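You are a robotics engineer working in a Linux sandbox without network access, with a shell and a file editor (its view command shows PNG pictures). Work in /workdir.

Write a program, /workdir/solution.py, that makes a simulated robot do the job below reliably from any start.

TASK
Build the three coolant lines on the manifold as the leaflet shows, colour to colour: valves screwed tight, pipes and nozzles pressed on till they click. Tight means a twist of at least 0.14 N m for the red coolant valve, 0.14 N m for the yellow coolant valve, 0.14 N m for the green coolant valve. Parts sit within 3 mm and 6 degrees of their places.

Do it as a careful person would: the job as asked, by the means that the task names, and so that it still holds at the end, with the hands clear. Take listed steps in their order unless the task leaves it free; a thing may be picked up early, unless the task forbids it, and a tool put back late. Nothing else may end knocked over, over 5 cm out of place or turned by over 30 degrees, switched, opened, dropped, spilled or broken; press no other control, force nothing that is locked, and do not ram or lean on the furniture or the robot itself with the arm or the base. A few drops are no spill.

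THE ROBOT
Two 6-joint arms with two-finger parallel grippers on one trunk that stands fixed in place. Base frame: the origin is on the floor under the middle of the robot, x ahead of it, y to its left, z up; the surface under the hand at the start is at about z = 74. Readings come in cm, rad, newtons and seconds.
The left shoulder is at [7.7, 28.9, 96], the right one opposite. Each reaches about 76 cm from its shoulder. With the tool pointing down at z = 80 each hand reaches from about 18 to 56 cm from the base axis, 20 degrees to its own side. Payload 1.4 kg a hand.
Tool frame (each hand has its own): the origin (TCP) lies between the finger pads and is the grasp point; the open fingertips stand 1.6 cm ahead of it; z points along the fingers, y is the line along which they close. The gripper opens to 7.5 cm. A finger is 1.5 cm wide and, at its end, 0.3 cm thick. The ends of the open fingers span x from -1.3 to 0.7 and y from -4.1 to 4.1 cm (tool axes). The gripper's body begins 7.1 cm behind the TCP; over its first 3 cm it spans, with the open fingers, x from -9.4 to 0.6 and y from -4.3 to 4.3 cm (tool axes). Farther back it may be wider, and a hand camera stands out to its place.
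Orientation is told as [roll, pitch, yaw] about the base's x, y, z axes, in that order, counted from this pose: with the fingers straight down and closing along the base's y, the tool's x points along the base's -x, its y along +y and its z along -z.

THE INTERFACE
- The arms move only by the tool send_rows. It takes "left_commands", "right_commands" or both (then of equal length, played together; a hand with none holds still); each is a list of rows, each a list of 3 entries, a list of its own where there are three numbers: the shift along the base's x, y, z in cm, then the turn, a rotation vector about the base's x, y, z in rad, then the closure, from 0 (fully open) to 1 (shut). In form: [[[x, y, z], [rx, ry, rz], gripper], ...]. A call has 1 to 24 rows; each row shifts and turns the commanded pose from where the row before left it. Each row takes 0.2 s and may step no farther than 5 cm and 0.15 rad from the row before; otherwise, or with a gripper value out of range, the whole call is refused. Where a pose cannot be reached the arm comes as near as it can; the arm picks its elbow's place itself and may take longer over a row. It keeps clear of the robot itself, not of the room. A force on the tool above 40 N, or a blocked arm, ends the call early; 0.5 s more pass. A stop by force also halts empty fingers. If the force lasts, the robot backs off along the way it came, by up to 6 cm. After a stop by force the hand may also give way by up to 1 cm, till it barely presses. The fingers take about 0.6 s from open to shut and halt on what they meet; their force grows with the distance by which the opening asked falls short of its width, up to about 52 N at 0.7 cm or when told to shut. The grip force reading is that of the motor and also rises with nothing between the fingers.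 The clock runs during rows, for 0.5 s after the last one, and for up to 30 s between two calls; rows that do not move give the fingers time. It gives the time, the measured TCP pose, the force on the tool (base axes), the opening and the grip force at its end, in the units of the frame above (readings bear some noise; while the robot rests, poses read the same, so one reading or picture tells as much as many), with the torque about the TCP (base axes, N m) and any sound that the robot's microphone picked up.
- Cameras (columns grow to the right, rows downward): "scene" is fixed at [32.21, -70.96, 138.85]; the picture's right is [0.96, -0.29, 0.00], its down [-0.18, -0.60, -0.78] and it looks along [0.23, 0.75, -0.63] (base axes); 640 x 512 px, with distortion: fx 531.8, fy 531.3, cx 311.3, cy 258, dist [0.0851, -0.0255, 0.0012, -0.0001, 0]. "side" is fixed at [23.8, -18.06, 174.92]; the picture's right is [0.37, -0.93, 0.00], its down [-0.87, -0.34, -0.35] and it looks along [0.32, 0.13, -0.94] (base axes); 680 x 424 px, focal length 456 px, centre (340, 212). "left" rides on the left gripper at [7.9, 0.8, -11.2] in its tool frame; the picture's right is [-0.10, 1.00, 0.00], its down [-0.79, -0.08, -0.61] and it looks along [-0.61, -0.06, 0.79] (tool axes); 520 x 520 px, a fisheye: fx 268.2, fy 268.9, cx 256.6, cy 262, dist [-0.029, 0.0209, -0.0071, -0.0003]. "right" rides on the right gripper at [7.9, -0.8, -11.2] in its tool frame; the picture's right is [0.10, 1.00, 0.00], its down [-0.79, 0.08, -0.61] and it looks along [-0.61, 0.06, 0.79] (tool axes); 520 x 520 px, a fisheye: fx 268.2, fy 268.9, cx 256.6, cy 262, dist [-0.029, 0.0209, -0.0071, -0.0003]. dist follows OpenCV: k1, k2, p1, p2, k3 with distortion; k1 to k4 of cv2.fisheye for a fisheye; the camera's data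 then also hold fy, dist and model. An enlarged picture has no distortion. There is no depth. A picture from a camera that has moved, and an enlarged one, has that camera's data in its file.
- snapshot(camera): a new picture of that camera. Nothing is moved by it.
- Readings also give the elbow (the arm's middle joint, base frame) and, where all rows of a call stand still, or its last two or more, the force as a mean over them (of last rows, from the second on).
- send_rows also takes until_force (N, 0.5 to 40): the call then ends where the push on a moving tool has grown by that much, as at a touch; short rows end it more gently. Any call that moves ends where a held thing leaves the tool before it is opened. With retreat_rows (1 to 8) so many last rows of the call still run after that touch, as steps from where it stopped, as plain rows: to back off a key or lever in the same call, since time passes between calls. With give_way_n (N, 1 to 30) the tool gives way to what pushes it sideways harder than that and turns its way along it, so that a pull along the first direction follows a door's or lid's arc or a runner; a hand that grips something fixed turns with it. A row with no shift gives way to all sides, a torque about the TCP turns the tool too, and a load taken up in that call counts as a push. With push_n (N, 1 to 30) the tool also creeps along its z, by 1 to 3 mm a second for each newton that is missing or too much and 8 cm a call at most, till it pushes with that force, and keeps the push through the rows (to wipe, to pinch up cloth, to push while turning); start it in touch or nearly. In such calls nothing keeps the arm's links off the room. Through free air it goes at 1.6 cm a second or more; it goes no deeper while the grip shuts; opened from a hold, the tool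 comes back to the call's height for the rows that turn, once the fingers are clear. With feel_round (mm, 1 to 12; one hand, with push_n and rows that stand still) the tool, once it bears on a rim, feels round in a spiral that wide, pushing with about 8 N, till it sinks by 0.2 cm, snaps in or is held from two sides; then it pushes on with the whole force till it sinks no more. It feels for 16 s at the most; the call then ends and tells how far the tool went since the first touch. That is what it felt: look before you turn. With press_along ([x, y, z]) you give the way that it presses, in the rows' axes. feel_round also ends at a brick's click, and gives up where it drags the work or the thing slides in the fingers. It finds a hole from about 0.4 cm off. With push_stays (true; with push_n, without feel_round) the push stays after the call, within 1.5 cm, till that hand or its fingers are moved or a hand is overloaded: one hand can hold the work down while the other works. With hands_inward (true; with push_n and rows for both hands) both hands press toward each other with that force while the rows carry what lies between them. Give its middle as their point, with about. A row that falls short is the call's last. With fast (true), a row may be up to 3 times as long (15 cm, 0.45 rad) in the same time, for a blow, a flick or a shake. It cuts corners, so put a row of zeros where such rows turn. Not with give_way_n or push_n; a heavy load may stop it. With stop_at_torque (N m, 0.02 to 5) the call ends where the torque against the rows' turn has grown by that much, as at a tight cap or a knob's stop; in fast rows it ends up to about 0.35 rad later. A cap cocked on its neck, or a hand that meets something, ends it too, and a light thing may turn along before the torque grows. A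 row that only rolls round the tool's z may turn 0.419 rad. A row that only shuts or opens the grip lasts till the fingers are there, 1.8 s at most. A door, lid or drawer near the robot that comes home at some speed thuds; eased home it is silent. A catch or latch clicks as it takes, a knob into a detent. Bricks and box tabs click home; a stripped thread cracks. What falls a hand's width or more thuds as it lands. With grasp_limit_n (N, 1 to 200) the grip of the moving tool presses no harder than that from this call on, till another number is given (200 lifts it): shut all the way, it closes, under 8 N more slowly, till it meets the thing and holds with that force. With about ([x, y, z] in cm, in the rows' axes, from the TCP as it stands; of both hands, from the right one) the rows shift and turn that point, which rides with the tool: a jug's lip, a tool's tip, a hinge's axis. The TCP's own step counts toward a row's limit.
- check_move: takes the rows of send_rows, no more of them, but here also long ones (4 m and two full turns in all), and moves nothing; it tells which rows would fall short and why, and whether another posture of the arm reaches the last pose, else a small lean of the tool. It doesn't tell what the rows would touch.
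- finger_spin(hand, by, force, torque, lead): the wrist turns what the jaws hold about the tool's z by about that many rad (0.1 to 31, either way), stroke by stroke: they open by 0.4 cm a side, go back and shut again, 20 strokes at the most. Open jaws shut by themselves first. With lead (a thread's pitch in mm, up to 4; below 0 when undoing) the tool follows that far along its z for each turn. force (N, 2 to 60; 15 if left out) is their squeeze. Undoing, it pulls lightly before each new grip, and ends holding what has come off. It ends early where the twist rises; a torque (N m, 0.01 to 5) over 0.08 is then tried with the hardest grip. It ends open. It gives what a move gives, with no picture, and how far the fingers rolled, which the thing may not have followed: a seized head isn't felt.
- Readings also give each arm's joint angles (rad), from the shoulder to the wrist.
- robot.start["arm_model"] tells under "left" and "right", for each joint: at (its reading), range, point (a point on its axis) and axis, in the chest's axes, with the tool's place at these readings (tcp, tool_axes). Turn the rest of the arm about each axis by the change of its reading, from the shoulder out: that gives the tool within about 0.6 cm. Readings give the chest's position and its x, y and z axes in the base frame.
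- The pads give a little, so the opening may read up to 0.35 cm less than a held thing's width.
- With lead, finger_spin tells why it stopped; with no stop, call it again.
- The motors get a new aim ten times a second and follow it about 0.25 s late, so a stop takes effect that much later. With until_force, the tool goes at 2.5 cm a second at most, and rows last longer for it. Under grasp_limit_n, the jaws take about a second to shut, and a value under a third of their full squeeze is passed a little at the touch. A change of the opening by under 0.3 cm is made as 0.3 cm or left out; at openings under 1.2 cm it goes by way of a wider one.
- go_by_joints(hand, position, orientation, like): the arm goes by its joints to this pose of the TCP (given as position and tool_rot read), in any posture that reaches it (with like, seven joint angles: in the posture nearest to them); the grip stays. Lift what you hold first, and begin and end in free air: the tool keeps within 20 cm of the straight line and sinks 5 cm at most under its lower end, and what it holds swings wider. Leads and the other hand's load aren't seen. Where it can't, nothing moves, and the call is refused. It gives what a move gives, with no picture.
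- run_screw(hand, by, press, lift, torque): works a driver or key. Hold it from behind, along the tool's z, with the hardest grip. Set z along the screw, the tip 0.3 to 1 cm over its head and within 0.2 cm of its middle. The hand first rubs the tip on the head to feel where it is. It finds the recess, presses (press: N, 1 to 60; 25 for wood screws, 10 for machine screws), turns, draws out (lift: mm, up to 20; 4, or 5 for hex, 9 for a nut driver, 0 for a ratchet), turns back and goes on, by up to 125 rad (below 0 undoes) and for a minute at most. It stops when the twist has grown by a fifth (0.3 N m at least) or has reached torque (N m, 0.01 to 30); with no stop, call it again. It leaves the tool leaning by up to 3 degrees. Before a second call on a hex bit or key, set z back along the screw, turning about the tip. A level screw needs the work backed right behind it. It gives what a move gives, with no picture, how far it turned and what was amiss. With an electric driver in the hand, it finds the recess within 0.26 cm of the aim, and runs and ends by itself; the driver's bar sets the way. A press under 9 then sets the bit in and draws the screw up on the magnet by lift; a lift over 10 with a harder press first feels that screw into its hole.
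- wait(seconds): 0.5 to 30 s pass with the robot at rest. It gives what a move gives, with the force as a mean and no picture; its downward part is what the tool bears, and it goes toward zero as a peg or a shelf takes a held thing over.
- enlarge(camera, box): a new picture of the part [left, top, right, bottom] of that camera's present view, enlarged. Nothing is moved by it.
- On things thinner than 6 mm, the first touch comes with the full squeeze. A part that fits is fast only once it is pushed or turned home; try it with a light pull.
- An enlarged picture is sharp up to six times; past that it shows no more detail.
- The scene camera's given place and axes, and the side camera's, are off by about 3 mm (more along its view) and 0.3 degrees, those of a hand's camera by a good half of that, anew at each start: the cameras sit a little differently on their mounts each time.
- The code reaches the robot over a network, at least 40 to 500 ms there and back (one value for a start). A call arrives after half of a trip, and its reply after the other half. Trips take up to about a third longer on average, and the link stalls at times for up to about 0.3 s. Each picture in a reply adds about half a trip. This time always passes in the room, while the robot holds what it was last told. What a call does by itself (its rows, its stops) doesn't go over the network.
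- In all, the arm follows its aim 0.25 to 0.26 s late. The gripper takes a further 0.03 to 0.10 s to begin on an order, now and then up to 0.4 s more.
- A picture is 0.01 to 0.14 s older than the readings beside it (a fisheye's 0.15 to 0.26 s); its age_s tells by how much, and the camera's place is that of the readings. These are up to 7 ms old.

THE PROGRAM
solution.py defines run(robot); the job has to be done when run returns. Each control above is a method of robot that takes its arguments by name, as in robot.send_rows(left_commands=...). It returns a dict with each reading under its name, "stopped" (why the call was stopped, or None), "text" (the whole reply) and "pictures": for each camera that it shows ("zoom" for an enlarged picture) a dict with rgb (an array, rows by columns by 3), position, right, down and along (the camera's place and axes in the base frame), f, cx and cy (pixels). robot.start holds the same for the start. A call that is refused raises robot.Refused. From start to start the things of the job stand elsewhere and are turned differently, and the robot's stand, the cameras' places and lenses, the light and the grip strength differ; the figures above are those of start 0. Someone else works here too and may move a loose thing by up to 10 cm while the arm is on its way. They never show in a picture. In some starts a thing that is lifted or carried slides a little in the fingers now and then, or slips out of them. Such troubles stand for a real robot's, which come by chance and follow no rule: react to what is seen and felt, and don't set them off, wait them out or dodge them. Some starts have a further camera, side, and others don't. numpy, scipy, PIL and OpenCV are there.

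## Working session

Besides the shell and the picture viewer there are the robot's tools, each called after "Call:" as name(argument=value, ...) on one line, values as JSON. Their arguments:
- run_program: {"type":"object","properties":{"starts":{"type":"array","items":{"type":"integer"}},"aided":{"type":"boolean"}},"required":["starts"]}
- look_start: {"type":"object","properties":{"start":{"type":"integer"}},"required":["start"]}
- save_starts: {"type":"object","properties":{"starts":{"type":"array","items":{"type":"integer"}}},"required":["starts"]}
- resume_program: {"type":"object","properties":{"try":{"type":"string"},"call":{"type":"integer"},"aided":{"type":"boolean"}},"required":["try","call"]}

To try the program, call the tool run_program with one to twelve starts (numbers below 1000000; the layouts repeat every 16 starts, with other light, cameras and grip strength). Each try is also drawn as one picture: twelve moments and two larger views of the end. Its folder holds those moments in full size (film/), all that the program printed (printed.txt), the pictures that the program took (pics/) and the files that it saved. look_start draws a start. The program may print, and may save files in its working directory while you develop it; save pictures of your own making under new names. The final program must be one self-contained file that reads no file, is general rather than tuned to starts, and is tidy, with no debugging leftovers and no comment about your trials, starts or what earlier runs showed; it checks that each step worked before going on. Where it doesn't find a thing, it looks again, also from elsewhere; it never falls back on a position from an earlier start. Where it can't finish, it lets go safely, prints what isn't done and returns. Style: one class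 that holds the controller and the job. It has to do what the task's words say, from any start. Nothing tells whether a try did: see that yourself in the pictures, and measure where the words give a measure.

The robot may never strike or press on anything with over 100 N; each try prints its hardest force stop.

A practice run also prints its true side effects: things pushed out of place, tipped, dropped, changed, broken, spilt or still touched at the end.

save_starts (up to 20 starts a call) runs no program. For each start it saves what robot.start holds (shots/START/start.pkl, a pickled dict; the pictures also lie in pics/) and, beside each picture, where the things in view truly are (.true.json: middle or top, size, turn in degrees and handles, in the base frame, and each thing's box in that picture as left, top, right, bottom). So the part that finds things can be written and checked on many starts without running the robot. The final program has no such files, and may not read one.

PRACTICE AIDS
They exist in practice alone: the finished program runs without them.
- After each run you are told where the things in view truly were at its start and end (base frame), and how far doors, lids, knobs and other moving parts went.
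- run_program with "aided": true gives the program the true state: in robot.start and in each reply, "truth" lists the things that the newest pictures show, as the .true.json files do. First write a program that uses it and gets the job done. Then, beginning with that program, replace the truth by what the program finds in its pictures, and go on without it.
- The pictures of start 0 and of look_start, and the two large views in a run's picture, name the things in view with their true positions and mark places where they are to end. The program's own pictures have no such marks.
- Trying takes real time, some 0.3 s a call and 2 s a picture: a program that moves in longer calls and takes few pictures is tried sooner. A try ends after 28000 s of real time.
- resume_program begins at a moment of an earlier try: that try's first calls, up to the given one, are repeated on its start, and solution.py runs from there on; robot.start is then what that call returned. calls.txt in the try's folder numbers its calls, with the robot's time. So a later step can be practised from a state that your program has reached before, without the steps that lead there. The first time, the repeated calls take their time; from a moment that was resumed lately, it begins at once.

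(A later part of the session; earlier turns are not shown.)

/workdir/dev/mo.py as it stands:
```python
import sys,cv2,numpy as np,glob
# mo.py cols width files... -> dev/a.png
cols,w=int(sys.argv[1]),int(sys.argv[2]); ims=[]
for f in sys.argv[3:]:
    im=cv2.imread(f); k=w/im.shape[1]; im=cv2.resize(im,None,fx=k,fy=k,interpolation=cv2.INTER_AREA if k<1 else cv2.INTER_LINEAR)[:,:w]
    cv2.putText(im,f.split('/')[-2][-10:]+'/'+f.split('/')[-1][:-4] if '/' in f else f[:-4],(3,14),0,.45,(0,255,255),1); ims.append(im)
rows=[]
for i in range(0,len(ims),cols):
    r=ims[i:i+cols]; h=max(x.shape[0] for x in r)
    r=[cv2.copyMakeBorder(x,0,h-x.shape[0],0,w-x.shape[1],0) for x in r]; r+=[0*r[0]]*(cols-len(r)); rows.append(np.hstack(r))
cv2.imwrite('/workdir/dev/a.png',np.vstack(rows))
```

```bash
cd /workdir/dev; cat src/g_job.py; cat tail.py
```

```text
    # ------------------------------------------------------------ planning

    def part(self, colour, kind):
        return next(part for part in self.parts if (part.colour, part.kind) == (colour, kind))

    def support(self, part):
        """The part that this one is pressed on; None for a valve."""
        return self.part(part.colour, KINDS[KINDS.index(part.kind) - 1]) if part.kind != 'valve' else None

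    def due(self, part):
        """Whether what the part goes on is ready for it."""
        return not part.mounted and (part.kind == 'valve' or self.support(part).mounted)

    def seat(self, part):
        """Where the part's foot belongs."""
        below = self.support(part)
        if below is None:
            return PORTS[part.colour] - THREAD_LENGTH * Z
        if not below.mounted:
            return self.seat(below) + (below.shape.length - SOCKET_DEPTH) * Z
        return carry(below.frame, (below.shape.length - SOCKET_DEPTH) * Z)

    @contextmanager
    def foreseeing(self, part):
        """Counts the parts that come before this one as standing in their places already."""
        turn_of = list(SHAPES).index((part.colour, part.kind))
        self.foreseen = [placed(other, pose(place=self.seat(other))) for other in self.parts[:turn_of] if not other.mounted]
        try:
            yield
        finally:
            self.foreseen = []

    def posture_costs(self, arm, hands, openings, *skipped):
        """For each pose of the hand, a cost that grows as joints near their limits or the arm nears
        things; infinite where it can't be."""
        costs = np.full(len(hands), np.inf)
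        near = leeway(solve_joints(arm.root, hands)) > -0.15
        if near.any():
            joints = joints_for(arm, hands[near])
            free = leeway(joints)
            balls = self.arm_balls(arm, joints, np.broadcast_to(openings, len(hands))[near], hands[near])
            gaps = self.room(arm, balls, *skipped)
            costs[near] = np.where((free > 0.03) & (gaps > 0.15),
                                   5 * np.maximum(0.3 - free, 0) + 6 * np.maximum(0.55 - gaps, 0)
                                   + 0.5 * np.maximum(1.2 - gaps, 0), np.inf)
        return costs

    def mounting_poses(self, arm, part, grip, width):
        """The part's seated poses, turned clockwise all round, and their costs with this grip."""
        seats = pose(spin(Z, np.arange(0, -360, -10) * DEG), self.seat(part))
        hands = seats @ grip
        costs = np.maximum(self.posture_costs(arm, hands, width + 1.5, part),
                           self.posture_costs(arm, shifted(hands, 3.5 * Z), width + 1.5, part))
        return seats, costs + 0.8 * np.abs(solve_joints(arm.root, hands)[:, 5])

    def mounting_costs(self, arm, part):
        """The stations and slants of the grips that the arm can mount the part with, and their costs."""
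        stations, slants = MOUNTING_GRIPS[part.kind]
        costs = {(station, slant): 0.25 * (i + j) + self.mounting_poses(
            arm, part, grip_across(station, slant * DEG, 0.5, 0.0), 2.6)[1].min()
                 for i, station in enumerate(stations) for j, slant in enumerate(slants)}
        return {key: cost for key, cost in costs.items() if cost < np.inf}

    def plan_pick(self, arm, part, grips, near=None):
        """The best way for the arm to take the part with one of these grips, if there is any; given
        a pose of the hand, grips near it are preferred."""
        hands, plans = part.frame @ grips.poses, []
        ways = -hands[:, :3, 2] if part.frame[2, 2] > 0.8 else np.tile(Z, (len(hands), 1))
        detours = 0 if near is None else length((hands - near).reshape(-1, 16) * np.tile([1, 1, 1, 0.2], 4))
        for spare, extra in ((1.8, 0), (0.9, 0.8)):
            openings = np.minimum(grips.widths + spare, FULL_OPENING)
            costs = grips.costs + extra + detours + self.posture_costs(arm, hands, openings)
            plans += [Record(arm=arm, hand=hands[i], way=ways[i], opening=openings[i], width=grips.widths[i],
                             cost=costs[i]) for i in np.argsort(costs)[:40] if costs[i] < np.inf]
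        for plan in sorted(plans, key=lambda plan: plan.cost):
            approach = shifted(plan.hand, np.outer((1, 2, 3.5, 5.5), plan.way))
            if (self.posture_costs(arm, approach, plan.opening).max() < np.inf
                    and self.posture_costs(arm, plan.hand[None], plan.width, part)[0] < np.inf):
                return plan
        return None

    def best_pick(self, part, grips_for, arms):
        """The best plan of any of these arms. It keeps the function that gives an arm's grips."""
        plans = [self.plan_pick(arm, part, grips_for(arm)) for arm in arms]
        plan = min(filter(None, plans), key=lambda plan: plan.cost, default=None)
        if plan:
            plan.grips_for = grips_for
        return plan

    def plan_mounting_pick(self, part):
        with self.foreseeing(part):
            costs = {name: self.mounting_costs(arm, part) for name, arm in self.arms.items()}
            return self.best_pick(part, lambda arm: mounting_grips(part, costs[arm.name]),
                                  [arm for name, arm in self.arms.items() if costs[name]])

    def plan_moving_pick(self, part):
        return self.best_pick(part, lambda arm: moving_grips(part), self.arms.values())

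    def plan_rake(self, arm, part):
        """The best way to draw the part with the shut fingertips to more room or within reach."""
        ways, balls, centre = circle(1, 0, 24), part_balls_at(part), middle(part)
        trails = balls + np.pad(ways[:, None] * np.arange(5)[:, None], ((0, 0), (0, 0), (0, 1)))[:, :, None]
        gaps = self.room(arm, trails, part, floor=False)
        far = np.maximum(length((trails[..., :2].mean(2) - arm.root[:2, 3])), 62)
        gains = np.where(gaps.min(1) > np.minimum(gaps[:, 0], 0.3) - 0.15,
                         gaps[:, -1] - gaps[:, 0] + 2 * (far[:, 0] - far[:, -1]), 0)
        picks = self.random.choice(np.argsort(-gains)[:8], 60000)
        lean, aside, roll, station, behind, height = self.random.uniform(
            [0, -0.9, -2, 0, 0.3, 0.3], [1.25, 0.9, 2, part.shape.length, 2.5, 2.6], (len(picks), 6)).T
        tips = (carry(part.frame, np.outer(station, Z)) - ways[picks] * behind[:, None]) * [1, 1, 0] + np.outer(height, Z)
        bearing = np.arctan2(*(centre - arm.root[:3, 3])[1::-1])
        rotations = spin(Z, bearing + aside) @ spin(Y, np.pi - lean) @ spin(Z, roll)
        hands = pose(rotations, tips - rotations @ FINGERTIP)
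        kept = np.flatnonzero((gains[picks] > 0.5) & (part_distance(part, tips) > 0.3)
                              & (part_distance(part, tips + 1.5 * ways[picks]) < 0.2)
                              & (leeway(solve_joints(arm.root, hands)) > 0))[:2500]
        if not len(kept):
            return None
        hands, tips, ways, gains = hands[kept], tips[kept], ways[picks[kept]], gains[picks[kept]]
        bites = np.max([-gap_to_part(carry_balls(shifted(hands, step * ways - 0.2 * Z), hand_balls(0)), part)
                        for step in (1, 2)], axis=0)
        costs = (self.posture_costs(arm, hands, 0) - 8 * np.minimum(bites, 1) - 0.5 * gains
                 + 0.5 * np.abs(np.cross(tips - centre, ways)[:, 2]))
        for i in np.argsort(costs)[:60]:
            path = shifted(hands[i], np.array([2 * ways[i], 4 * ways[i], 2 * Z, 5 * Z]))
            if costs[i] < np.inf and bites[i] > 0.2 and self.posture_costs(arm, path, 0, part).max() < np.inf:
                return Record(arm=arm, hand=hands[i], way=ways[i], cost=costs[i], bite=bites[i])
        return None

    def free_places(self, arm, part):
        """Poses in which the part could lie on free table, and what each costs the arm that takes
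        it from there to mount it."""
        radius = max(3.5, part.shape.length / 2)
        spots = np.array(list(product(range(-30, 19, 3), range(-45, 46, 3), [radius])))
        spots = spots[np.abs(length(spots[:, :2] - arm.root[:2, 3]) - 40) < 12]
        gaps = self.room(arm, np.c_[spots, spots[:, 2]][:, None], floor=False)
        spots, gaps = spots[gaps > 1.2], gaps[gaps > 1.2]
        headings = lying(part, np.arange(0, 360, 15) * DEG)
        places = centred(part, headings, spots[:, None] * [1, 1, 0] + part.shape.height * Z).reshape(-1, 4, 4)
        costs = np.full(len(places), 12.0)
        for other in self.arms.values():
            for (station, slant), cost in self.mounting_costs(other, part).items():
                joints = solve_joints(other.root, places @ grip_across(station, slant * DEG, 0.5, 0.0))
                costs = np.minimum(costs, cost + 12 * np.maximum(0.45 - leeway(joints), 0) + 0.4 * np.abs(joints[:, 5]))
        return places, costs + np.repeat(1.5 * (3 - gaps), len(headings))

    def plan_put_down(self, arm):
        """Poses of the hand that lay the held part on the table, best first."""
        part, grip = arm.held, inverse(arm.grip)
        places, costs = self.free_places(arm, part)
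        vertices, hands, totals = np.vstack([solid for _, solid in part.shape.solids]), [], []
        for tilt in np.arange(-45, 46, 15) * DEG:
            rolled = places @ pose(spin(Z, tilt - np.arctan2(grip[1, 2], grip[0, 2])))
            lever = rolled[0, 2, 1] * (part.kind == 'valve')
            if lever > -0.45:
                hands.append(shifted(rolled, (0.1 - carry(rolled[0], vertices)[:, 2].min()) * Z) @ grip)
                totals.append(costs + abs(tilt) + 2 * abs(lever))
        hands, totals = np.concatenate(hands), np.concatenate(totals)
        totals += 12 * np.maximum(0.35 - leeway(solve_joints(arm.root, hands)), 0)
        best = np.argsort(totals)[:600]
        totals = totals[best] + np.maximum(*(self.posture_costs(arm, shifted(hands[best], rise * Z), arm.opening + 1.5)
                                             for rise in (0.25, 5)))
        return hands[best[np.argsort(totals)[:np.sum(totals < np.inf)]]]

    # ------------------------------------------------------------ picking and putting down

    def go_to(self, arm, hand):
        ensure(self.travel(arm, joints_for(arm, hand)), 'the arm found no free way')

    def check_place(self, arm, part):
        """Finds the part anew from close by. Gives how far it lies from where it was expected."""
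        point, others, radius = middle(part), self.known_parts(part), part.shape.length / 2 + 3.5
        expected, fixed = part.frame, self.close_views(self.fixed_cameras, point, radius)
        self.measure(arm, [self.picture(arm.name)] + fixed, [part],
                     [freedom([part], spread_of([0.3, 0.3, 0.15], 4 * DEG), point)], 1.0)
        views = self.close_views([arm.name], point, radius) + fixed
        for view in views:
            self.weigh_for(view, part.colour, others)
        trial = max((fitted(views, part, frame, others) for frame in (expected, part.frame)),
                    key=lambda trial: trial.score)
        if trial.score > 0.68:
            part.frame, part.score = trial.frame, trial.score
        else:
            part.frame = None
            self.recognise(views, point, [part])
            self.search_upright([arm.name] + self.fixed_cameras, [(part, expected[:3, 3])] * int(expected[2, 2] > 0.9))
        ensure(part.frame is not None, 'it is no longer where it was seen')
        return middle(part) - point

    def pick(self, part, plan):
        """Takes the part and lifts it. The plan is made anew after each look. Gives the arm."""
        arm, grips_for = plan.arm, plan.grips_for
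        self.take_turn(arm)
        self.set_jaws(arm, plan.opening)
        self.go_to(arm, shifted(plan.hand, 5.5 * plan.way))
        for height in (5.5, 3.0):
            self.glide(arm, shifted(plan.hand, height * plan.way))
            ensure(length(self.check_place(arm, part)) < 3, 'it has been moved')
            plan = self.plan_pick(arm, part, grips_for(arm), plan.hand)
            ensure(plan, 'it can not be gripped as it lies')
            twist = twist_between(arm.hand, shifted(plan.hand, height * plan.way))
            if length(twist[3:]) > 0.3 or length(twist[:3]) > 2:
                self.go_to(arm, shifted(plan.hand, 5.5 * plan.way))
        self.set_jaws(arm, plan.opening)
        self.settle(arm, shifted(plan.hand, 2.6 * plan.way), 0.15)
        for height in (0.5, 0, 0):
            self.glide(arm, shifted(plan.hand, height * plan.way), 0.7)
        self.set_jaws(arm, 0)
        if abs(arm.opening + 0.15 - plan.width) > 0.9:
            self.set_jaws(arm, plan.opening)
            self.glide(arm, shifted(arm.hand, 5.5 * plan.way))
            ensure(False, 'the fingers missed it')
        arm.held, part.holder, arm.grip = part, arm.name, inverse(plan.hand) @ part.frame
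        self.glide(arm, shifted(arm.hand, 4 * Z), 1.0)
        self.measure_grip(arm, 1.0)
        return arm

    def measure_grip(self, arm, doubt, support=None):
        """Measures how the part lies in the fingers, with this much (cm) doubt; if it isn't found
        so, it is sought as far as it may have slid."""
        part, grip = arm.held, arm.grip
        point = middle(part) if part.kind != 'pipe' else carry(part.frame, 3 * Z)
        for sought in (False, True):
            views = [self.picture(arm.name)] + self.close_views([arm.name] + self.fixed_cameras, point, 7)
            if sought:
                view, doubt = shrunk(views[0], 0.6), 1.0
                self.weigh_for(view, part.colour, self.known_parts(part))
                frames = arm.hand @ SLIDES @ grip
                part.frame = frames[np.argmax([likeness(view, placed(part, frame)) for frame in frames])]
            axes = block_diag(arm.hand[:3, :3], arm.hand[:3, :3])
            spread = axes @ spread_of(doubt * np.array([0.35, 0.2, 0.35]), doubt * np.array([4, 8, 4]) * DEG) @ axes.T
            freedoms = [freedom([part], spread, arm.hand[:3, 3])]
            if support is not None:
                freedoms.append(freedom([support], spread_of(0.02, 0.3 * DEG), support.frame[:3, 3]))
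            self.measure(arm, views, [part] + [support] * bool(support), freedoms, 0.3 + 0.4 * doubt)
            if part.share > (0.3 if sought else 0.5):
                return
        ensure(False, 'it has shifted in the fingers')

    def let_go(self, arm, way):
        """Opens the fingers and draws the hand back this way."""
        part, arm.held, part.holder = arm.held, None, None
        self.set_jaws(arm, arm.opening + 1.6)
        self.glide(arm, shifted(arm.hand, way), 1.0)

    def put_down(self, arm):
        """Lays the held part where it can best be taken for mounting."""
        hands, costs = self.plan_put_down(arm)[:160:20], []
        for hand in hands:
            plan = self.plan_mounting_pick(placed(arm.held, hand @ arm.grip))
            costs.append(plan.cost if plan else 9)
            if costs[-1] < 2:
                break
        for hand in hands[np.argsort(costs, kind='stable')]:
            if self.travel(arm, joints_for(arm, shifted(hand, 4 * Z))):
                for height in (0.6, 0):
                    self.glide(arm, shifted(hand, height * Z), 0.7)
                return self.let_go(arm, 5 * Z)
        ensure(False, 'no place was found to lay it')

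    def rake(self, part):
        """Draws the part a few cm over the table with the shut fingertips."""
        plan = min(filter(None, (self.plan_rake(arm, part) for arm in self.arms.values())),
                   key=lambda plan: plan.cost, default=None)
        ensure(plan, 'no hand can get at it')
        arm = plan.arm
        self.take_turn(arm)
        self.set_jaws(arm, 0)
        self.go_to(arm, shifted(plan.hand, 5 * Z))
        self.glide(arm, shifted(plan.hand, 3 * Z))
        shift = self.check_place(arm, part)
        if length(shift) < 0.7:
            start = shifted(plan.hand, shift)
            self.settle(arm, shifted(start, 1.5 * Z), 0.15)
            self.glide(arm, shifted(start, -0.4 * Z), 0.5)
            self.follow(arm, shifted(start, np.outer(np.arange(0.4, 5.1, 0.4), plan.way) - 0.5 * Z))
            self.glide(arm, shifted(start, 5 * plan.way + 5 * Z), 1.0)
            part.frame = shifted(part.frame, 2.5 * plan.way)
            self.check_place(arm, part)

    # ------------------------------------------------------------ mounting

    def insert(self, arm, seat, mouth, rest):
        """Lowers the held part toward its seated pose, past the mouth (of the port or over the
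        ball) at this height above it and down to where it comes to rest."""
        part, support = arm.held, self.support(arm.held)
        self.go_to(arm, shifted(seat, (mouth + 2.5) * Z) @ inverse(arm.grip))
        self.measure_grip(arm, 0.8, support)
        for _ in range(6):
            self.settle(arm, shifted(seat, (mouth + 1.0) * Z) @ inverse(arm.grip), 0.25)
            self.measure_grip(arm, 0.4, support)
            for _ in range(4):
                self.glide(arm, shifted(seat, (mouth + 0.5) * Z) @ inverse(arm.grip))
                if length((part.frame - seat)[:2, 3]) < 0.1:
                    break
            self.glide(arm, shifted(seat, rest * Z) @ inverse(arm.grip), 0.3)
            self.glide(arm, shifted(seat, (rest - 0.2) * Z) @ inverse(arm.grip), 0.3)
            if (part.frame - seat)[2, 3] < 0.5 * (mouth + rest):
                return
        ensure(False, 'it does not go into its place')

    def push(self, arm, force):
        """Pushes the held part down with this force for a moment."""
        start = arm.aim
        ramp = self.rows_through(arm, [start + lead_for(chain(arm.root, arm.joints), -force * Z, arm.held.frame[:3, 3])])
        self.send(arm, [*ramp, ramp[-1], ramp[-1], *ramp[-2::-1], start, start])

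    def press_on(self, arm):
        """Presses the held pipe or nozzle on its ball till it clicks."""
        part = arm.held
        seats, costs = self.mounting_poses(arm, part, inverse(arm.grip), arm.opening)
        ensure(costs.min() < np.inf, 'it can not be mounted with this grip')
        seat, self.clicked = seats[costs.argmin()], False
        self.insert(arm, seat, SOCKET_DEPTH, 0.25)
        for force in (18, 23, 28):
            if not self.clicked:
                self.push(arm, force)
            self.glide(arm, seat @ inverse(arm.grip))
            if self.clicked:
                part.frame, part.mounted = seat, True
                return self.let_go(arm, -5 * arm.hand[:3, 2])
            self.measure_grip(arm, 0.6, self.support(part))
        ensure(False, 'it did not click')

    def start_thread(self, arm):
        """Sets the held valve into its port and gives it a first turn."""
        valve = arm.held
        seats, costs = self.mounting_poses(arm, valve, inverse(arm.grip), arm.opening)
        seats = seats[longest_run(costs < costs.min() + 1.2)]
        ensure(len(seats) > 2, 'it can not be mounted with this grip')
        self.insert(arm, seats[0], THREAD_LENGTH, THREAD_LEFT)
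        self.follow(arm, shifted(seats, THREAD_LEFT * Z) @ inverse(arm.grip), force=-5 * Z)
        self.glide(arm, shifted(seats[-1], THREAD_LEFT * Z) @ inverse(arm.grip))
        valve.frame = shifted(seats[-1], THREAD_LEFT * Z)
        self.let_go(arm, 5 * Z)
        valve.in_port = True

    def look_at_valve(self, arm, valve):
        """Measures how deep the valve is in its port and where its lever points."""
        views = self.close_views([arm.name] + self.fixed_cameras, middle(valve), 7)
        turns = np.arange(-180, 180, 8) * DEG
        frames = valve.frame @ pose(spin(Z, turns))
        scores = sum(lever_scores(view, valve, frames) for view in views) - 0.05 * turns ** 2
        valve.frame = frames[scores.argmax()]
        spread = spread_of([1e-3, 1e-3, 0.15], [1e-4, 1e-4, 5 * DEG])
        self.measure(arm, views, [valve], [freedom([valve], spread, valve.frame[:3, 3])], 0.4)

    def plan_sweep(self, arm, valve):
        """Poses of the hand round the valve's body, along the longest clockwise turn that it can make."""
        sweeps = []
        for lean in (30, 20, 40, 10, 50, 0):
            hands = pose(spin(Z, np.arange(0, -360, -5) * DEG), self.seat(valve)) @ grip_across(3.6, lean * DEG, 0.3, 0.0)
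            sweeps.append(hands[longest_run(self.posture_costs(arm, hands, SWEEP_OPENING, valve) < 0.8)])
        return max(sweeps, key=len)

    def tighten(self, valve):
        """Screws the valve in, stroke by stroke, till it withstands the full twist."""
        sweep, arm = max(((self.plan_sweep(arm, valve), arm) for arm in self.arms.values()), key=lambda way: len(way[0]))
        ensure(len(sweep) > 20, 'no hand has room to turn it')
        self.take_turn(arm)
        self.set_jaws(arm, SWEEP_OPENING)
        self.go_to(arm, shifted(sweep[0], 5 * Z))
        self.look_at_valve(arm, valve)
        if valve.share < 0.4:
            valve.frame, valve.in_port = None, False
        ensure(valve.in_port, 'it does not stand in its port')
        now = 0
        for _ in range(24):
            hands = shifted(sweep, valve.frame[:3, 3] - self.seat(valve))
            first = np.argmax(np.abs(hands[:, :3, 1] @ valve.frame[:3, 1]) < np.sin(25 * DEG))
            self.follow(arm, hands[np.linspace(now, first, abs(now - first) // 2 + 2).astype(int)])
            self.glide(arm, hands[first])
            self.set_jaws(arm, 0)
            held = inverse(arm.hand) @ valve.frame
            stopped = self.follow(arm, hands[first + 1:], stop_at_torque=TWIST)['stopped']
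            turned = twist_between(valve.frame, arm.hand @ held)[3:]
            valve.frame = valve.frame @ pose(spin(Z, turned[2]))
            valve.mounted = bool(stopped) and self.withstands_twist(arm, valve)
            self.set_jaws(arm, SWEEP_OPENING)
            if valve.mounted:
                self.glide(arm, shifted(arm.hand, 5 * Z))
                self.look_at_valve(arm, valve)
                valve.mounted = valve.frame[2, 3] - self.seat(valve)[2] < 0.12
                return ensure(valve.mounted, 'it is stuck above its seat')
            now = np.argmax(hands[:, :3, 1] @ arm.hand[:3, 1])
            self.follow(arm, hands[np.linspace(now, 0, now // 2 + 2).astype(int)])
            now = 0
            self.look_at_valve(arm, valve)
        ensure(False, 'it does not get tight')

    def withstands_twist(self, arm, valve):
        """Twists the gripped valve on a little at a time. Tells whether it took the full twist."""
        start, axis, twist = arm.hand, valve.frame[:3, 3], 0
        for angle in np.arange(3, 16, 3) * DEG:
            self.follow(arm, [moved(start, np.r_[0, 0, 0, -angle * Z], axis)])
            self.send(arm, [arm.aim] * 3)
            twist = arm.load[5] + np.cross(arm.hand[:3, 3] - axis, arm.load[:3])[2] / 100
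            if twist > TWIST:
                break
        self.send(arm, [arm.motors])
        return twist > TWIST

    # ------------------------------------------------------------ the whole job

    def relocate(self, part):
        """Lays the part in a handier place; where it can't be gripped, a neighbour is cleared away
        or it is drawn free."""
        part.moves += 1
        plan = self.plan_moving_pick(part)
        if plan and not (plan.cost > 4 and part.misses % 2):
            return self.put_down(self.pick(part, plan))
        for other in self.known_parts(part):
            if not (other.mounted or other.in_port) and gap_to_part(part_balls_at(part), other) < 2:
                plan = self.plan_moving_pick(other)
                if plan:
                    return self.put_down(self.pick(other, plan))
        return self.rake(part)

    def handy_pick(self, part):
        """Finds the part and moves it till it can be taken for mounting. Gives the plan for that."""
        for _ in range(7):
            self.search_table()
            ensure(part.frame is not None or self.survey([part]), 'it was not found')
            plan = None if part.in_port else self.plan_mounting_pick(part)
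            if part.in_port or plan and plan.cost < 3 + part.moves - part.misses % 2:
                part.handy = True
                return plan
            self.relocate(part)
        ensure(False, 'it could not be laid handily')

    def mount(self, part):
        plan = None if part.in_port else self.handy_pick(part)
        if plan:
            (self.start_thread if part.kind == 'valve' else self.press_on)(self.pick(part, plan))
        if part.in_port:
            self.tighten(part)

    def clear_hands(self):
        """Lays down what a hand still holds and takes both hands clear."""
        for arm in self.arms.values():
            if arm.held:
                self.glide(arm, shifted(arm.hand, 3 * Z))
                self.put_down(arm)
        for arm in self.arms.values():
            self.park(arm)

    def attempt(self, step, part):
        """Takes a step with the part. After trouble, it tells of it and clears the hands."""
        try:
            step(part)
        except Exception as trouble:
            print(f'The {part.colour} {part.kind}: {trouble}.')
            part.misses += 1
            self.clear_hands()

    def build(self):
        try:
            self.prepare()
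            for part in self.parts * 3:
                if not part.handy:
                    self.attempt(self.handy_pick, part)
            for kind in KINDS:
                for part in self.parts * 5:
                    if part.kind == kind and self.due(part):
                        self.attempt(self.mount, part)
            self.clear_hands()
        except Exception as trouble:
            print(f'Stopped: {trouble}.')
        for part in self.parts:
            if not part.mounted:
                print(f'Not done: the {part.colour} {part.kind} is not mounted.')


def run(robot):
    CoolantLines(robot).build()
```

```bash
cd /workdir/dev; cat dbg.py; cat x20.py x21.py mk.sh lg.sh ed.py lib.py t13.py; ls; ls ../runs | tail -12
```

```text
import pickle, time, traceback, os
np.set_printoptions(precision=2, suppress=True, linewidth=200)
LOG = open('log.txt', 'w')
NOW = [0]
MAX_TROUBLES = [99]
def log(*a):
    print('%6.1f' % NOW[0], *a, file=LOG, flush=True)
SHOT = [0]
def shot(view, job, tag, bodies=None):
    im = np.ascontiguousarray(np.uint8(view.image[:, :, ::-1]))
    edge = cv2.dilate(view.hidden, np.ones((3, 3))) > view.hidden
    im[edge] = (255, 0, 255)
    parts = job.known_parts()
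    for P, _, _ in outlines_in(view, [FIXED] + parts, parts):
        if len(P):
            for u in project(view, P): cv2.circle(im, tuple(int(x) for x in np.rint(u)), 0, (255, 255, 0), -1)
    SHOT[0] += 1
    cv2.imwrite('v%03d_%s_%s.jpg' % (SHOT[0], view.camera, tag), im, [1, 88])
def tw(t): return np.r_[t[:3], t[3:] / DEG]
def pp(part):
    if part.frame is None: return '%s %s ?' % (part.colour, part.kind)
    u = part.frame[:3, 2]
    return '%s %s %s head %.0f slope %.0f sc %.2f' % (part.colour, part.kind, middle(part), np.arctan2(u[1], u[0]) / DEG, np.arcsin(np.clip(u[2], -1, 1)) / DEG, part.score)
class Spy:
    def __init__(s, robot): s.r = robot; s.start = robot.start; s.Refused = robot.Refused; s.n = 0
    def __getattr__(s, k):
        f = getattr(s.r, k)
        def g(**kw):
            r = f(**kw); s.n += 1
            NOW[0] = r.get('time_s', NOW[0])
            extra = [l for l in r['text'].split('\n') if l and not l.startswith(('left_', 'right_', 'time_s', 'chest', 'right joints', 'left joints', 'stops so far'))]
            if k not in ('snapshot', 'enlarge') and (r.get('stopped') or extra): log('  call', s.n, k, 'STOP' if r.get('stopped') else '', r.get('stopped') or '', extra)
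            return r
        return g
class Dbg(CoolantLines):
    def measure(self, arm, views, *a, **k):
        before = arm.hand; r = super().measure(arm, views, *a, **k)
        log('measure', arm.name, [v.camera for v in views], r[0], 'fix', FIXED.found, round(FIXED.share, 2), 'hand', tw(twist_between(before, r[1])), [(b.colour, b.kind, b.found, round(b.share, 2)) for b in (a[0] if a else k.get('bodies', ()))])
        for v in views: shot(v, self, 'm')
        return r
    def recognise(self, views, point, wanted):
        colour = wanted[0].colour; t = time.process_time(); old = [p.frame for p in self.parts]; r = super().recognise(views, point, wanted)
        log('recognise', [v.camera for v in views], colour, [p.kind for p in wanted], point, [pp(p) for p, o in zip(self.parts, old) if p.frame is not o], '%.1fs' % (time.process_time() - t))
        for view in views: shot(view, self, colour)
        return r
    def search_upright(self, *a):
        old = [p.frame for p in self.parts]; super().search_upright(*a)
        new = [pp(p) for p, o in zip(self.parts, old) if p.frame is not o]
        if new: log('upright', new)
    def pick(self, part, plan):
        log('PICK', pp(part), pl(plan, part)); r = super().pick(part, plan); log('picked', r.opening); return r
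    def plan_pick(self, arm, part, grips, near=None):
        r = super().plan_pick(arm, part, grips, near)
        if near is not None: log('replan', pl(r, part))
        return r
    def put_down(self, arm):
        part = arm.held; super().put_down(arm); log('PUT', pp(part))
    def rake(self, part):
        log('RAKE', pp(part)); super().rake(part); log('raked', pp(part))
    def plan_rake(self, a, p):
        q = super().plan_rake(a, p)
        if q: log('rake plan', a.name, 'cost %.1f bite %.2f' % (q.cost, q.bite), 'way', q.way[:2], 'tip', carry(q.hand, FINGERTIP) - middle(p) * [1, 1, 0], 'lean %.0f' % (np.arccos(-q.hand[2, 2]) / DEG), np.rint(joints_for(a, q.hand) / DEG))
        return q
    def insert(self, arm, seat, *a):
        part = arm.held; log('INSERT', part.colour, part.kind, np.rint(joints_for(arm, seat @ inverse(arm.grip)) / DEG))
        super().insert(arm, seat, *a); log('inserted', (part.frame - seat)[:3, 3], arm.load)
    def push(self, arm, force):
        super().push(arm, force); log('push', force, self.clicked, arm.held.frame[:3, 3] - self.seat(arm.held))
    def look_at_valve(self, arm, valve):
        before = valve.frame; super().look_at_valve(arm, valve)
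        log('valve', valve.colour, 'up %.2f' % (valve.frame[2, 3] - self.seat(valve)[2]), 'lever %.0f' % (np.arctan2(valve.frame[1, 1], valve.frame[0, 1]) / DEG), 'off %.0f' % (twist_between(before, valve.frame)[5] / DEG), 'share %.2f' % valve.share)
    def withstands_twist(self, arm, valve):
        r = super().withstands_twist(arm, valve); log('twist', r, arm.opening); return r
    def attempt(self, step, part):
        self.steps = getattr(self, 'steps', 0) + 1
        if step.__name__ == 'mount' or not hasattr(self, 'saved_at') or self.robot.n > self.saved_at + 12: self.save('%02d' % self.steps); self.saved_at = self.robot.n
        log('STEP', self.steps, step.__name__, pp(part), 'cpu %.0f' % time.process_time())
        def logged(part):
            try: step(part)
            except Exception as e:
                log('TROUBLE', part.colour, part.kind, repr(e) if isinstance(e, RuntimeError) else traceback.format_exc()); raise
        super().attempt(logged, part)
        if sum(p.misses for p in self.parts) >= MAX_TROUBLES[0]: raise RuntimeError('too many troubles')
    def check_place(self, arm, part):
        r = super().check_place(arm, part); log('check_place', r, pp(part)); return r
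    def settle(self, arm, goal, *a, **k):
        n = self.robot.n; r = super().settle(arm, goal, *a, **k); log('settle', r, self.robot.n - n, tw(twist_between(arm.hand, goal))); return r
    def measure_grip(self, arm, *a, **k):
        r = super().measure_grip(arm, *a, **k); g = arm.grip
        log('grip', 'open', arm.opening, 'foot', g[:3, 3], 'slant %.1f skew %.1f' % (np.arctan2(-g[0, 2], -g[2, 2]) / DEG, np.arcsin(g[1, 2]) / DEG), 'foot at', arm.held.frame[:3, 3], 'tilt', arm.held.frame[:2, 2] / DEG); return r
    def route(self, arm, goal):
        t = time.process_time(); r = super().route(arm, goal)
        if r is None or time.process_time() - t > 1: log('route', arm.name, r and len(r), '%.1fs' % (time.process_time() - t), self.arm_room(arm, np.array([arm.joints, goal])))
        return r
    def save(self, tag):
        d = {k: v for k, v in vars(self).items() if k != 'robot'}
        d['lenses'] = {k: Record(**{**vars(v), 'image': None}) for k, v in self.lenses.items()}
        d['parts'] = self.parts; shapes = [p.shape for p in self.parts]
        for p in self.parts: p.shape = None
        pickle.dump(d, open('state_%s.pkl' % tag, 'wb')); log('SAVED', tag, 'at call', self.robot.n)
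        for p, s in zip(self.parts, shapes): p.shape = s
    @classmethod
    def load(cls, robot, path):
        self = cls.__new__(cls); vars(self).update(pickle.load(open(path, 'rb'))); self.robot = robot
        for p in self.parts: p.shape = SHAPES[p.colour, p.kind]
        return self
def guarded(f):
    def run(robot):
        try: f(Spy(robot))
        except Exception: log(traceback.format_exc()); print(traceback.format_exc()[-150:])
    return run
def pl(plan, part):
    if not plan: return None
    g = inverse(plan.hand) @ part.frame
    return '%s cost %.1f open %.1f w %.1f foot %s slant %.0f lean %.0f q %s' % (plan.arm.name, plan.cost, plan.opening, plan.width, g[:3, 3], np.arctan2(-g[0, 2], -g[2, 2]) / DEG, np.arccos(-plan.hand[2, 2]) / DEG, np.rint(joints_for(plan.arm, plan.hand) / DEG))
@guarded
def run(robot):
    MAX_TROUBLES[0] = 4
    job = Dbg(robot); job.build(); log('END cpu', time.process_time())
class V(Dbg):
    on = False
    def follow(self, arm, hands, *a, **k):
        goal = joints_for(arm, np.array(hands)[-1]); j0 = arm.joints; r = super().follow(arm, hands, *a, **k)
        if self.on: log('f', len(hands), 'want', (goal - j0) / DEG, 'miss', (arm.joints - goal) / DEG, 'lead', (arm.aim - arm.motors) / DEG, 'F', arm.load[:3])
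        return r
    def insert(self, *a):
        self.on = True; super().insert(*a)
@guarded
def run(robot):
    job = V.load(robot, '/workdir/runs/025_start2/state_13.pkl'); job.mount(job.part('green', 'valve'))
#!/bin/bash
# builds solution.py from src plus the given dev files (none: the production program)
cd /workdir/dev; if [ $# = 0 ]; then cat src/*.py tail.py > ../solution.py; else cat src/*.py dbg.py "$@" > ../solution.py; fi; python3 -m py_compile ../solution.py; rm -rf ../__pycache__
#!/bin/bash
# lg.sh run pattern before after : compact log view
f=/workdir/runs/$1/log.txt
sed -e "s/\['\(left\|right\|side\|scene\)'[^]]*\]//; s/  */ /g; s/\[ /[/g; s/np.float64//g" $f | if [ -n "$2" ]; then grep -m${5:-1} -B${3:-10} -A${4:-3} -- "$2"; else cat; fi | cut -c1-${W:-190}
def sub(f,a,b,n=1):
    p='/workdir/dev/'+(f if '/' in f or f in('dbg.py',) else 'src/'+f); s=open(p).read()
    assert s.count(a)>=1,('missing',f,a[:60])
    assert n==0 or s.count(a)==n,('count',s.count(a),f,a[:60])
    open(p,'w').write(s.replace(a,b))
def between(f,a,b,new):
    p='/workdir/dev/src/'+f; s=open(p).read(); i=s.index(a); j=s.index(b,i+1) if b else len(s)
    open(p,'w').write(s[:i]+new+s[j:])
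import glob,pickle,json,sys,time,os
os.makedirs('/tmp/w',exist_ok=True); open('/tmp/w/all.py','w').write(''.join(open(f).read() for f in sorted(glob.glob('/workdir/dev/src/*.py')))); exec(compile(open('/tmp/w/all.py').read(),'/tmp/w/all.py','exec'))
os.makedirs('/tmp/w',exist_ok=True); _cwd=os.getcwd(); os.chdir('/tmp/w'); exec(compile(open('/workdir/dev/dbg.py').read(),'dbg','exec')); LOG=sys.stdout
def truth(s):
    T={}
    for f in glob.glob(f'/workdir/shots/{s%16}/pics/*.true.json'):
        for t in json.load(open(f))['things']:
            n=t['name'].split(); key=({'short':'red','long':'yellow','medium':'green'}.get(n[0],n[0]),n[-1]); T[key]=t
    return T
def true_bench(s):
    t=truth(s)['yellow','pipe']; R=spin(Z,(t['yaw']+90)*DEG); return pose(R,np.r_[t['centre'][:2],74]-R@[2.5,-19.9,0])
def state(run,tag): return Dbg.load(None,glob.glob(f'/workdir/runs/{run}/state_{tag}.pkl')[0])
def picfile(run,name):
    d=json.load(open(f'/workdir/runs/{run}/pics/{name}.json')); d['rgb']=cv2.imread(f'/workdir/runs/{run}/pics/{name}.png')[:,:,::-1].copy(); return d
def fixed_view(job,run,name):
    d=picfile(run,name); cam=min(job.fixed_cameras,key=lambda c: length(carry(job.bench,job.lenses[c].frame[:3,3])-d['position']))
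    return make_view(d,job.lenses[cam].frame,cam)
from lib import *
runs={s:f'023_start{s}' for s in range(8)}; runs.update({s:f'024_start{s}' for s in (3,4,8,9,10,11,12,13,14,15)})
def layout(s):
    job=state(runs[s],'survey'); T=truth(s); B=inverse(true_bench(s))
    job.foreseen=[]; job.parts.sort(key=lambda p:list(SHAPES).index((p.colour,p.kind)))
    for p in job.parts:
        p.in_port=p.handy=False; p.misses=0
        if p.frame is None:
            t=T[p.colour,p.kind]; p.frame=centred(p,lying(p,(t['yaw']+90)*DEG),carry(B,t['centre']))
    return job
if __name__=='__main__':
  for s in map(int,sys.argv[1:]):
    job=layout(s)
    for p in job.parts:
        plan=job.plan_mounting_pick(p); mv=None
        if not plan or plan.cost>3: mv=job.plan_moving_pick(p)
        f=lambda q:q and '%s %.1f'%(q.arm.name[0],q.cost)
        if (not plan or plan.cost>3) and (not mv or mv.cost>3.2): print(s,pp(p)[:-8],'r=%.0f'%min(length((middle(p)-a.root[:3,3])[:2]) for a in job.arms.values()),'|',f(plan),'|',f(mv), 'XXXXXX' if not(plan or mv) else '')
a.png
b.pkl
b.png
bundle.py
cam.py
dbg.py
e1.py
e2.py
e3.py
ed.py
err.py
exp.py
fits.pkl
fix.py
hv.py
kin.py
lg.sh
lib.py
m0.png
m1.png
m2.png
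m3.png
mk.sh
mo.py
mont.py
o.py
src
src_old
t1.py
t10.py
t11.py
t12.py
t13.py
t14.py
t15.py
t2.py
t3.py
t4.py
t5.py
t6.py
t7.py
t8.py
t9.py
tail.py
x1.py
x10.py
x11.py
x12.py
x13.py
x2.py
x20.py
x21.py
x3.py
x4.py
x5.py
x6.py
x7.py
x8.py
x9.py
xc.py
024_start13
024_start14
024_start15
024_start3
024_start4
024_start8
024_start9
025_start1
025_start14
025_start2
025_start7
026_start2
```

```bash
cd /workdir/dev; ls ../runs/026_start2 | head -70; W=210 ./lg.sh 026_start2 | head -70
```

```text
calls.txt
film
film.png
log.txt
pics
printed.txt
solution.py
v001_left_m.jpg
v002_side_m.jpg
v003_scene_m.jpg
v004_left_m.jpg
v005_side_m.jpg
v006_scene_m.jpg
v007_left_m.jpg
v008_left_m.jpg
v009_side_m.jpg
v010_scene_m.jpg
v011_left_m.jpg
v012_scene_m.jpg
v013_left_m.jpg
v014_scene_m.jpg
v015_left_m.jpg
v016_left_m.jpg
v017_side_m.jpg
v018_scene_m.jpg
v019_left_m.jpg
v020_left_m.jpg
v021_side_m.jpg
v022_scene_m.jpg
v023_left_m.jpg
v024_left_m.jpg
v025_side_m.jpg
v026_scene_m.jpg
v027_left_m.jpg
v028_left_m.jpg
v029_side_m.jpg
v030_scene_m.jpg
 0.0 PICK green valve [-10.04 5.23 1.2 ] head -81 slope 0 sc 0.90 left cost 1.2 open 5.0 w 3.2 foot [3. -0.44 0.7 ] slant 90 lean 0 q [-45. 71. 45. 67. 2. 38.]
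 658.7 measure left True fix 158.0 0.85 hand [0.02 0.05 -0.09 -0.16 -0.13 -0.1 ] [('green', 'valve', (311.0), (0.75))]
 658.7 check_place [0.03 0.01 0.2 ] green valve [-10.01 5.24 1.4 ] head -81 slope -0 sc 0.91
 658.7 replan left cost 1.2 open 5.0 w 3.2 foot [3. -0.44 0.7 ] slant 90 lean 0 q [-45. 71. 43. 68. 2. 38.]
 663.5 measure left True fix 137.0 0.83 hand [-0.07 -0.04 0.08 -0.08 0.01 0.01] [('green', 'valve', (311.0), (0.76))]
 663.5 check_place [0.03 0.02 -0.09] green valve [-9.98 5.26 1.31] head -81 slope 0 sc 0.89
 663.5 replan left cost 1.2 open 5.0 w 3.2 foot [3. -0.44 0.7 ] slant 90 lean 0 q [-45. 71. 43. 68. 2. 38.]
 671.4 settle True 3 [-0.01 0.1 -0.04 0.46 -0.12 0.42]
 677.9 measure left True fix 330.0 0.89 hand [-0. -0.08 -0.01 0.04 -0.08 0.03] [('green', 'valve', (340.0), (0.72))]
 677.9 grip open 3.17 foot [3.23 -0.38 0.81] slant 92.5 skew 0.9 foot at [-10.09 7.95 5.08] tilt [10.7 -56.27]
 677.9 picked 3.17
 691.7 PUT green valve [-14.85 38.98 1.43] head 45 slope 0 sc 0.89
 691.7 PICK green valve [-14.85 38.98 1.43] head 45 slope 0 sc 0.89 left cost 1.2 open 5.0 w 3.2 foot [2.68 -0.44 2. ] slant 60 lean 30 q [16. 56. 87. 65. 16. -23.]
 699.2 measure left True fix 45.0 0.82 hand [0.01 -0.06 -0. 0.05 0.11 -0.18] [('green', 'valve', (121.0), (0.87))]
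 699.2 check_place [0.02 -0.06 0.05] green valve [-14.84 38.92 1.48] head 46 slope 1 sc 0.80
 699.2 replan left cost 1.2 open 5.0 w 3.2 foot [2.68 -0.44 2. ] slant 60 lean 29 q [16. 55. 88. 64. 16. -24.]
 702.5 measure left True fix 30.0 0.83 hand [-0.01 0.01 -0.03 0.01 0.15 -0. ] [('green', 'valve', (147.0), (0.92))]
 702.5 check_place [0.04 -0.01 -0.01] green valve [-14.8 38.91 1.47] head 45 slope 1 sc 0.80
 702.5 replan left cost 1.1 open 5.0 w 3.2 foot [2.68 -0.44 2. ] slant 60 lean 29 q [16. 55. 88. 64. 16. -24.]
 706.7 settle True 1 [0.1 0. 0.04 -0.05 0.1 -0.28]
 713.6 measure left True fix 77.0 0.87 hand [0.02 -0.03 -0.03 -0.17 -0.15 -0.03] [('green', 'valve', (363.0), (0.89))]
 713.6 grip open 3.17 foot [2.77 -0.31 2.24] slant 61.2 skew -0.1 foot at [-17.01 36.94 5.04] tilt [40.52 40.5 ]
 713.6 picked 3.17
 713.6 INSERT green valve [-54. 69. 53. 17. -46. -36.]
 721.9 measure left True fix 435.0 0.91 hand [0.06 0.06 0.09 -0.01 -0.02 -0.14] [('green', 'valve', (293.0), (0.63))]
 721.9 grip open 3.17 foot [2.74 -0.31 2.31] slant 62.4 skew -0.2 foot at [0.16 -7.17 6.85] tilt [1.49 0.09]
 725.6 f 2 want [-0.52 0.59 4.02 -6.85 -0.47 1.93] miss [0.06 -0. 0.43 -0.33 0.05 0.45] lead [-0.21 0.82 0.06 -0.14 -0.47 -0.02] F [-0.5 0.4 0.1]
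 725.6 settle True 1 [0.02 -0.14 0.21 -0.45 -0.1 0.19]
 725.6 measure left True fix 391.0 0.88 hand [-0.01 0. -0.04 -0.07 0.17 -0.09] [('green', 'valve', (245.0), (0.54))]
 725.6 grip open 3.17 foot [2.74 -0.32 2.32] slant 61.9 skew -0.1 foot at [-0.02 -7.34 4.97] tilt [-0.34 -0.34]
 729.0 f 1 want [-0.08 1.33 -2.48 2.29 -0.41 -1.64] miss [0.01 -0.31 1.56 -1.31 0.1 0.45] lead [-0.22 1.12 -2.04 1.76 -0.58 -0.79] F [-1.41 2.89 0.4 ]
 730.2 f 1 want [-0.01 0.31 -1.56 1.31 -0.1 -0.45] miss [-0.02 0.02 -0.17 -0.31 -0.14 0.34] lead [-0.21 1.08 -1.83 2.05 -0.45 -1.13] F [-0.71 3. 0.4 ]
 731.2 f 1 want [0.02 -0.02 0.17 0.31 0.14 -0.34] miss [-0.04 -0.1 1.22 -0.47 -0.39 -0.12] lead [-0.18 1.2 -0.68 2.54 0.79 -1.01] F [0.4 0.7 1.9]
 732.2 f 1 want [0.04 0.1 -1.22 0.47 0.39 0.12] miss [0. -0.07 1.04 -0.42 -0.16 0.74] lead [-0.18 1.25 -1.71 2.97 0.96 -0.27] F [-0.51 1.6 0.9 ]
 733.7 f 3 want [-0. 1.33 -0.71 -1.17 0.16 -0.74] miss [-0.07 -0.21 -0.44 -1.24 0.3 0.51] lead [-0.14 1.47 -1.28 0.69 0.66 -0.75] F [-0.3 0.2 0.8]
 735.3 f 4 want [0.07 0.43 0.47 0.99 -0.3 -0.51] miss [-0.04 -0.45 0.62 -3.01 -0.77 0.18] lead [0.26 1.92 -0.09 3.68 0.22 -0.93] F [-0.3 -0. 3.7]
 736.4 f 1 want [0.03 -1.52 -1.18 5.54 0.77 -0.19] miss [-0.03 0.19 1.2 0.29 -0.45 -0.07] lead [0.29 -0.96 -1.66 3.39 0.61 -0.86] F [0.11 -1.3 0.1 ]
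 737.4 f 1 want [0.03 -0.19 -1.2 -0.29 0.45 0.07] miss [0.01 -0.04 0.23 -1.54 0.21 0.63] lead [0.28 -0.93 -1.9 0.98 0.42 -0.18] F [-1. 0.5 -0.8]
 738.7 f 1 want [-0.01 0.04 -0.23 1.54 -0.21 -0.63] miss [0.05 -0.23 0.41 -1.44 0.08 0.73] lead [0.24 -0.7 -2.32 2.43 -0.49 -0.86] F [-0.51 1.5 -0.6 ]
 739.7 f 1 want [-0.05 0.23 -0.41 1.44 -0.08 -0.73] miss [0.07 -0.24 0.02 0.18 -0.17 0.06] lead [0.2 1. -2.32 2.23 -0.35 -0.92] F [-1.4 0.69 0.1 ]
 740.8 f 1 want [-0.07 0.24 -0.02 -0.18 0.17 -0.06] miss [0.05 -0.16 -0.25 -1.32 -0.11 -0.14] lead [-0.26 1.16 -2.1 0.78 0.52 -0.78] F [-1.92 3.99 0.3 ]
 740.8 settle False 5 [-0.35 0.38 -0.61 1.49 1.05 -0.19]
 740.8 measure left True fix 421.0 0.86 hand [-0.08 -0.05 -0.03 -0.02 0.06 -0.2 ] [('green', 'valve', (260.0), (0.59))]
 740.8 grip open 3.17 foot [2.72 -0.33 2.35] slant 61.6 skew 0.1 foot at [0.42 -7.99 5.83] tilt [-1.3 1.68]
 744.2 f 1 want [0.11 0.18 1.35 -0.25 0.89 1.14] miss [-0.13 -0.08 1.29 -1.08 0.07 0.66] lead [0.36 1.23 -0.71 0.5 0.45 -0.19] F [-1.41 2.29 1.7 ]
 745.2 f 1 want [0.13 0.08 -1.29 1.08 -0.07 -0.66] miss [-0.12 0.32 0.46 -0.47 -0.13 0.48] lead [0.48 0.93 -1.2 0.99 -0.32 -0.63] F [-1.41 1.79 -0.6 ]
 746.3 f 1 want [0.12 -0.32 -0.46 0.47 0.13 -0.48] miss [0.1 0.13 0.42 -0.23 -0.03 0.25] lead [0.37 -0.9 -1.62 1.21 0.44 -0.88] F [0.31 -2.1 -1.9 ]
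 747.3 f 1 want [-0.1 -0.13 -0.42 0.23 0.03 -0.25] miss [0.09 0.1 0.2 -0.14 0.14 -0.01] lead [-0.31 -1. -1.81 1.34 0.33 -0.87] F [1. -0.4 -0.5]
 748.9 f 4 want [-0.09 1.17 0.13 -1.45 -0.14 0.01] miss [-0.04 -0.52 1.4 -1.56 -0.12 0.09] lead [-0.27 1.28 -0.8 0.98 -0.32 -0.95] F [0.49 1.3 1.4 ]
 749.9 f 1 want [0.04 0.74 -1.36 1.3 0.12 -0.09] miss [-0.12 -0.64 1.16 -1.13 -0.38 0.1 ] lead [-0.19 1.89 -1.92 2.07 0.79 -1.05] F [0.9 0.4 1.3]
 749.9 inserted [-0.02 0.01 0.44] [0.9 0.4 1.3 0.1 0.07 0.04]
 753.8 f 8 want [15.93 -8.6 20.79 -25.43 73.28 51.19] miss [0.24 -0.08 0.77 -0.97 0.69 -0.41] lead [0.09 3.01 0.06 6.2 -0.7 0.75] F [-3.31 1.69 6. ]
 754.8 f 1 want [-0.24 0.08 -0.77 0.97 -0.69 0.41] miss [0.15 0.11 -0.59 1.32 0.77 0.38] lead [-0.37 2.9 0.06 4.89 -1.47 0.37] F [-3.62 3.58 4.8 ]
 758.0 f 6 want [0.01 -6.06 -0.95 6.99 0.04 -0. ] miss [-0.03 0.44 0.76 1.28 -0.54 0.2 ] lead [-0.33 -1.2 -1.23 1.78 -0.48 0.05] F [0.1 -0.9 -0.8]
 758.0 Traceback (most recent call last):
 File "solution.py", line 2050, in run
 try: f(Spy(robot))
 ~^^^^^^^^^^^^
 File "solution.py", line 2067, in run
 job = V.load(robot, '/workdir/runs/025_start2/state_13.pkl'); job.mount(job.part('green', 'valve'))
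 ~~~~~~~~~^^^^^^^^^^^^^^^^^^^^^^^^^^^^
 File "solution.py", line 1906, in mount
 self.tighten(part)
 ~~~~~~~~~~~~^^^^^^
 File "solution.py", line 1829, in tighten
 ensure(len(sweep) > 20, 'no hand has room to turn it')
 ~~~~~~^^^^^^^^^^^^^^^^^^^^^^^^^^^^^^^^^^^^^^^^^^^^^^^^
 File "solution.py", line 117, in ensure
 raise RuntimeError(trouble)
RuntimeError: no hand has room to turn it
```

```bash
cd /workdir/dev; python3 mo.py 2 760 ../runs/026_start2/v025_side_m.jpg ../runs/026_start2/v026_scene_m.jpg ../runs/026_start2/v023_left_m.jpg ../runs/026_start2/v024_left_m.jpg; ls ../runs/026_start2/film
```

```text
00_0s.png
01_36s.png
02_60s.png
03_98s.png
04_137s.png
05_200s.png
06_250s.png
07_347s.png
08_484s.png
09_641s.png
10_685s.png
11_758s.png
```

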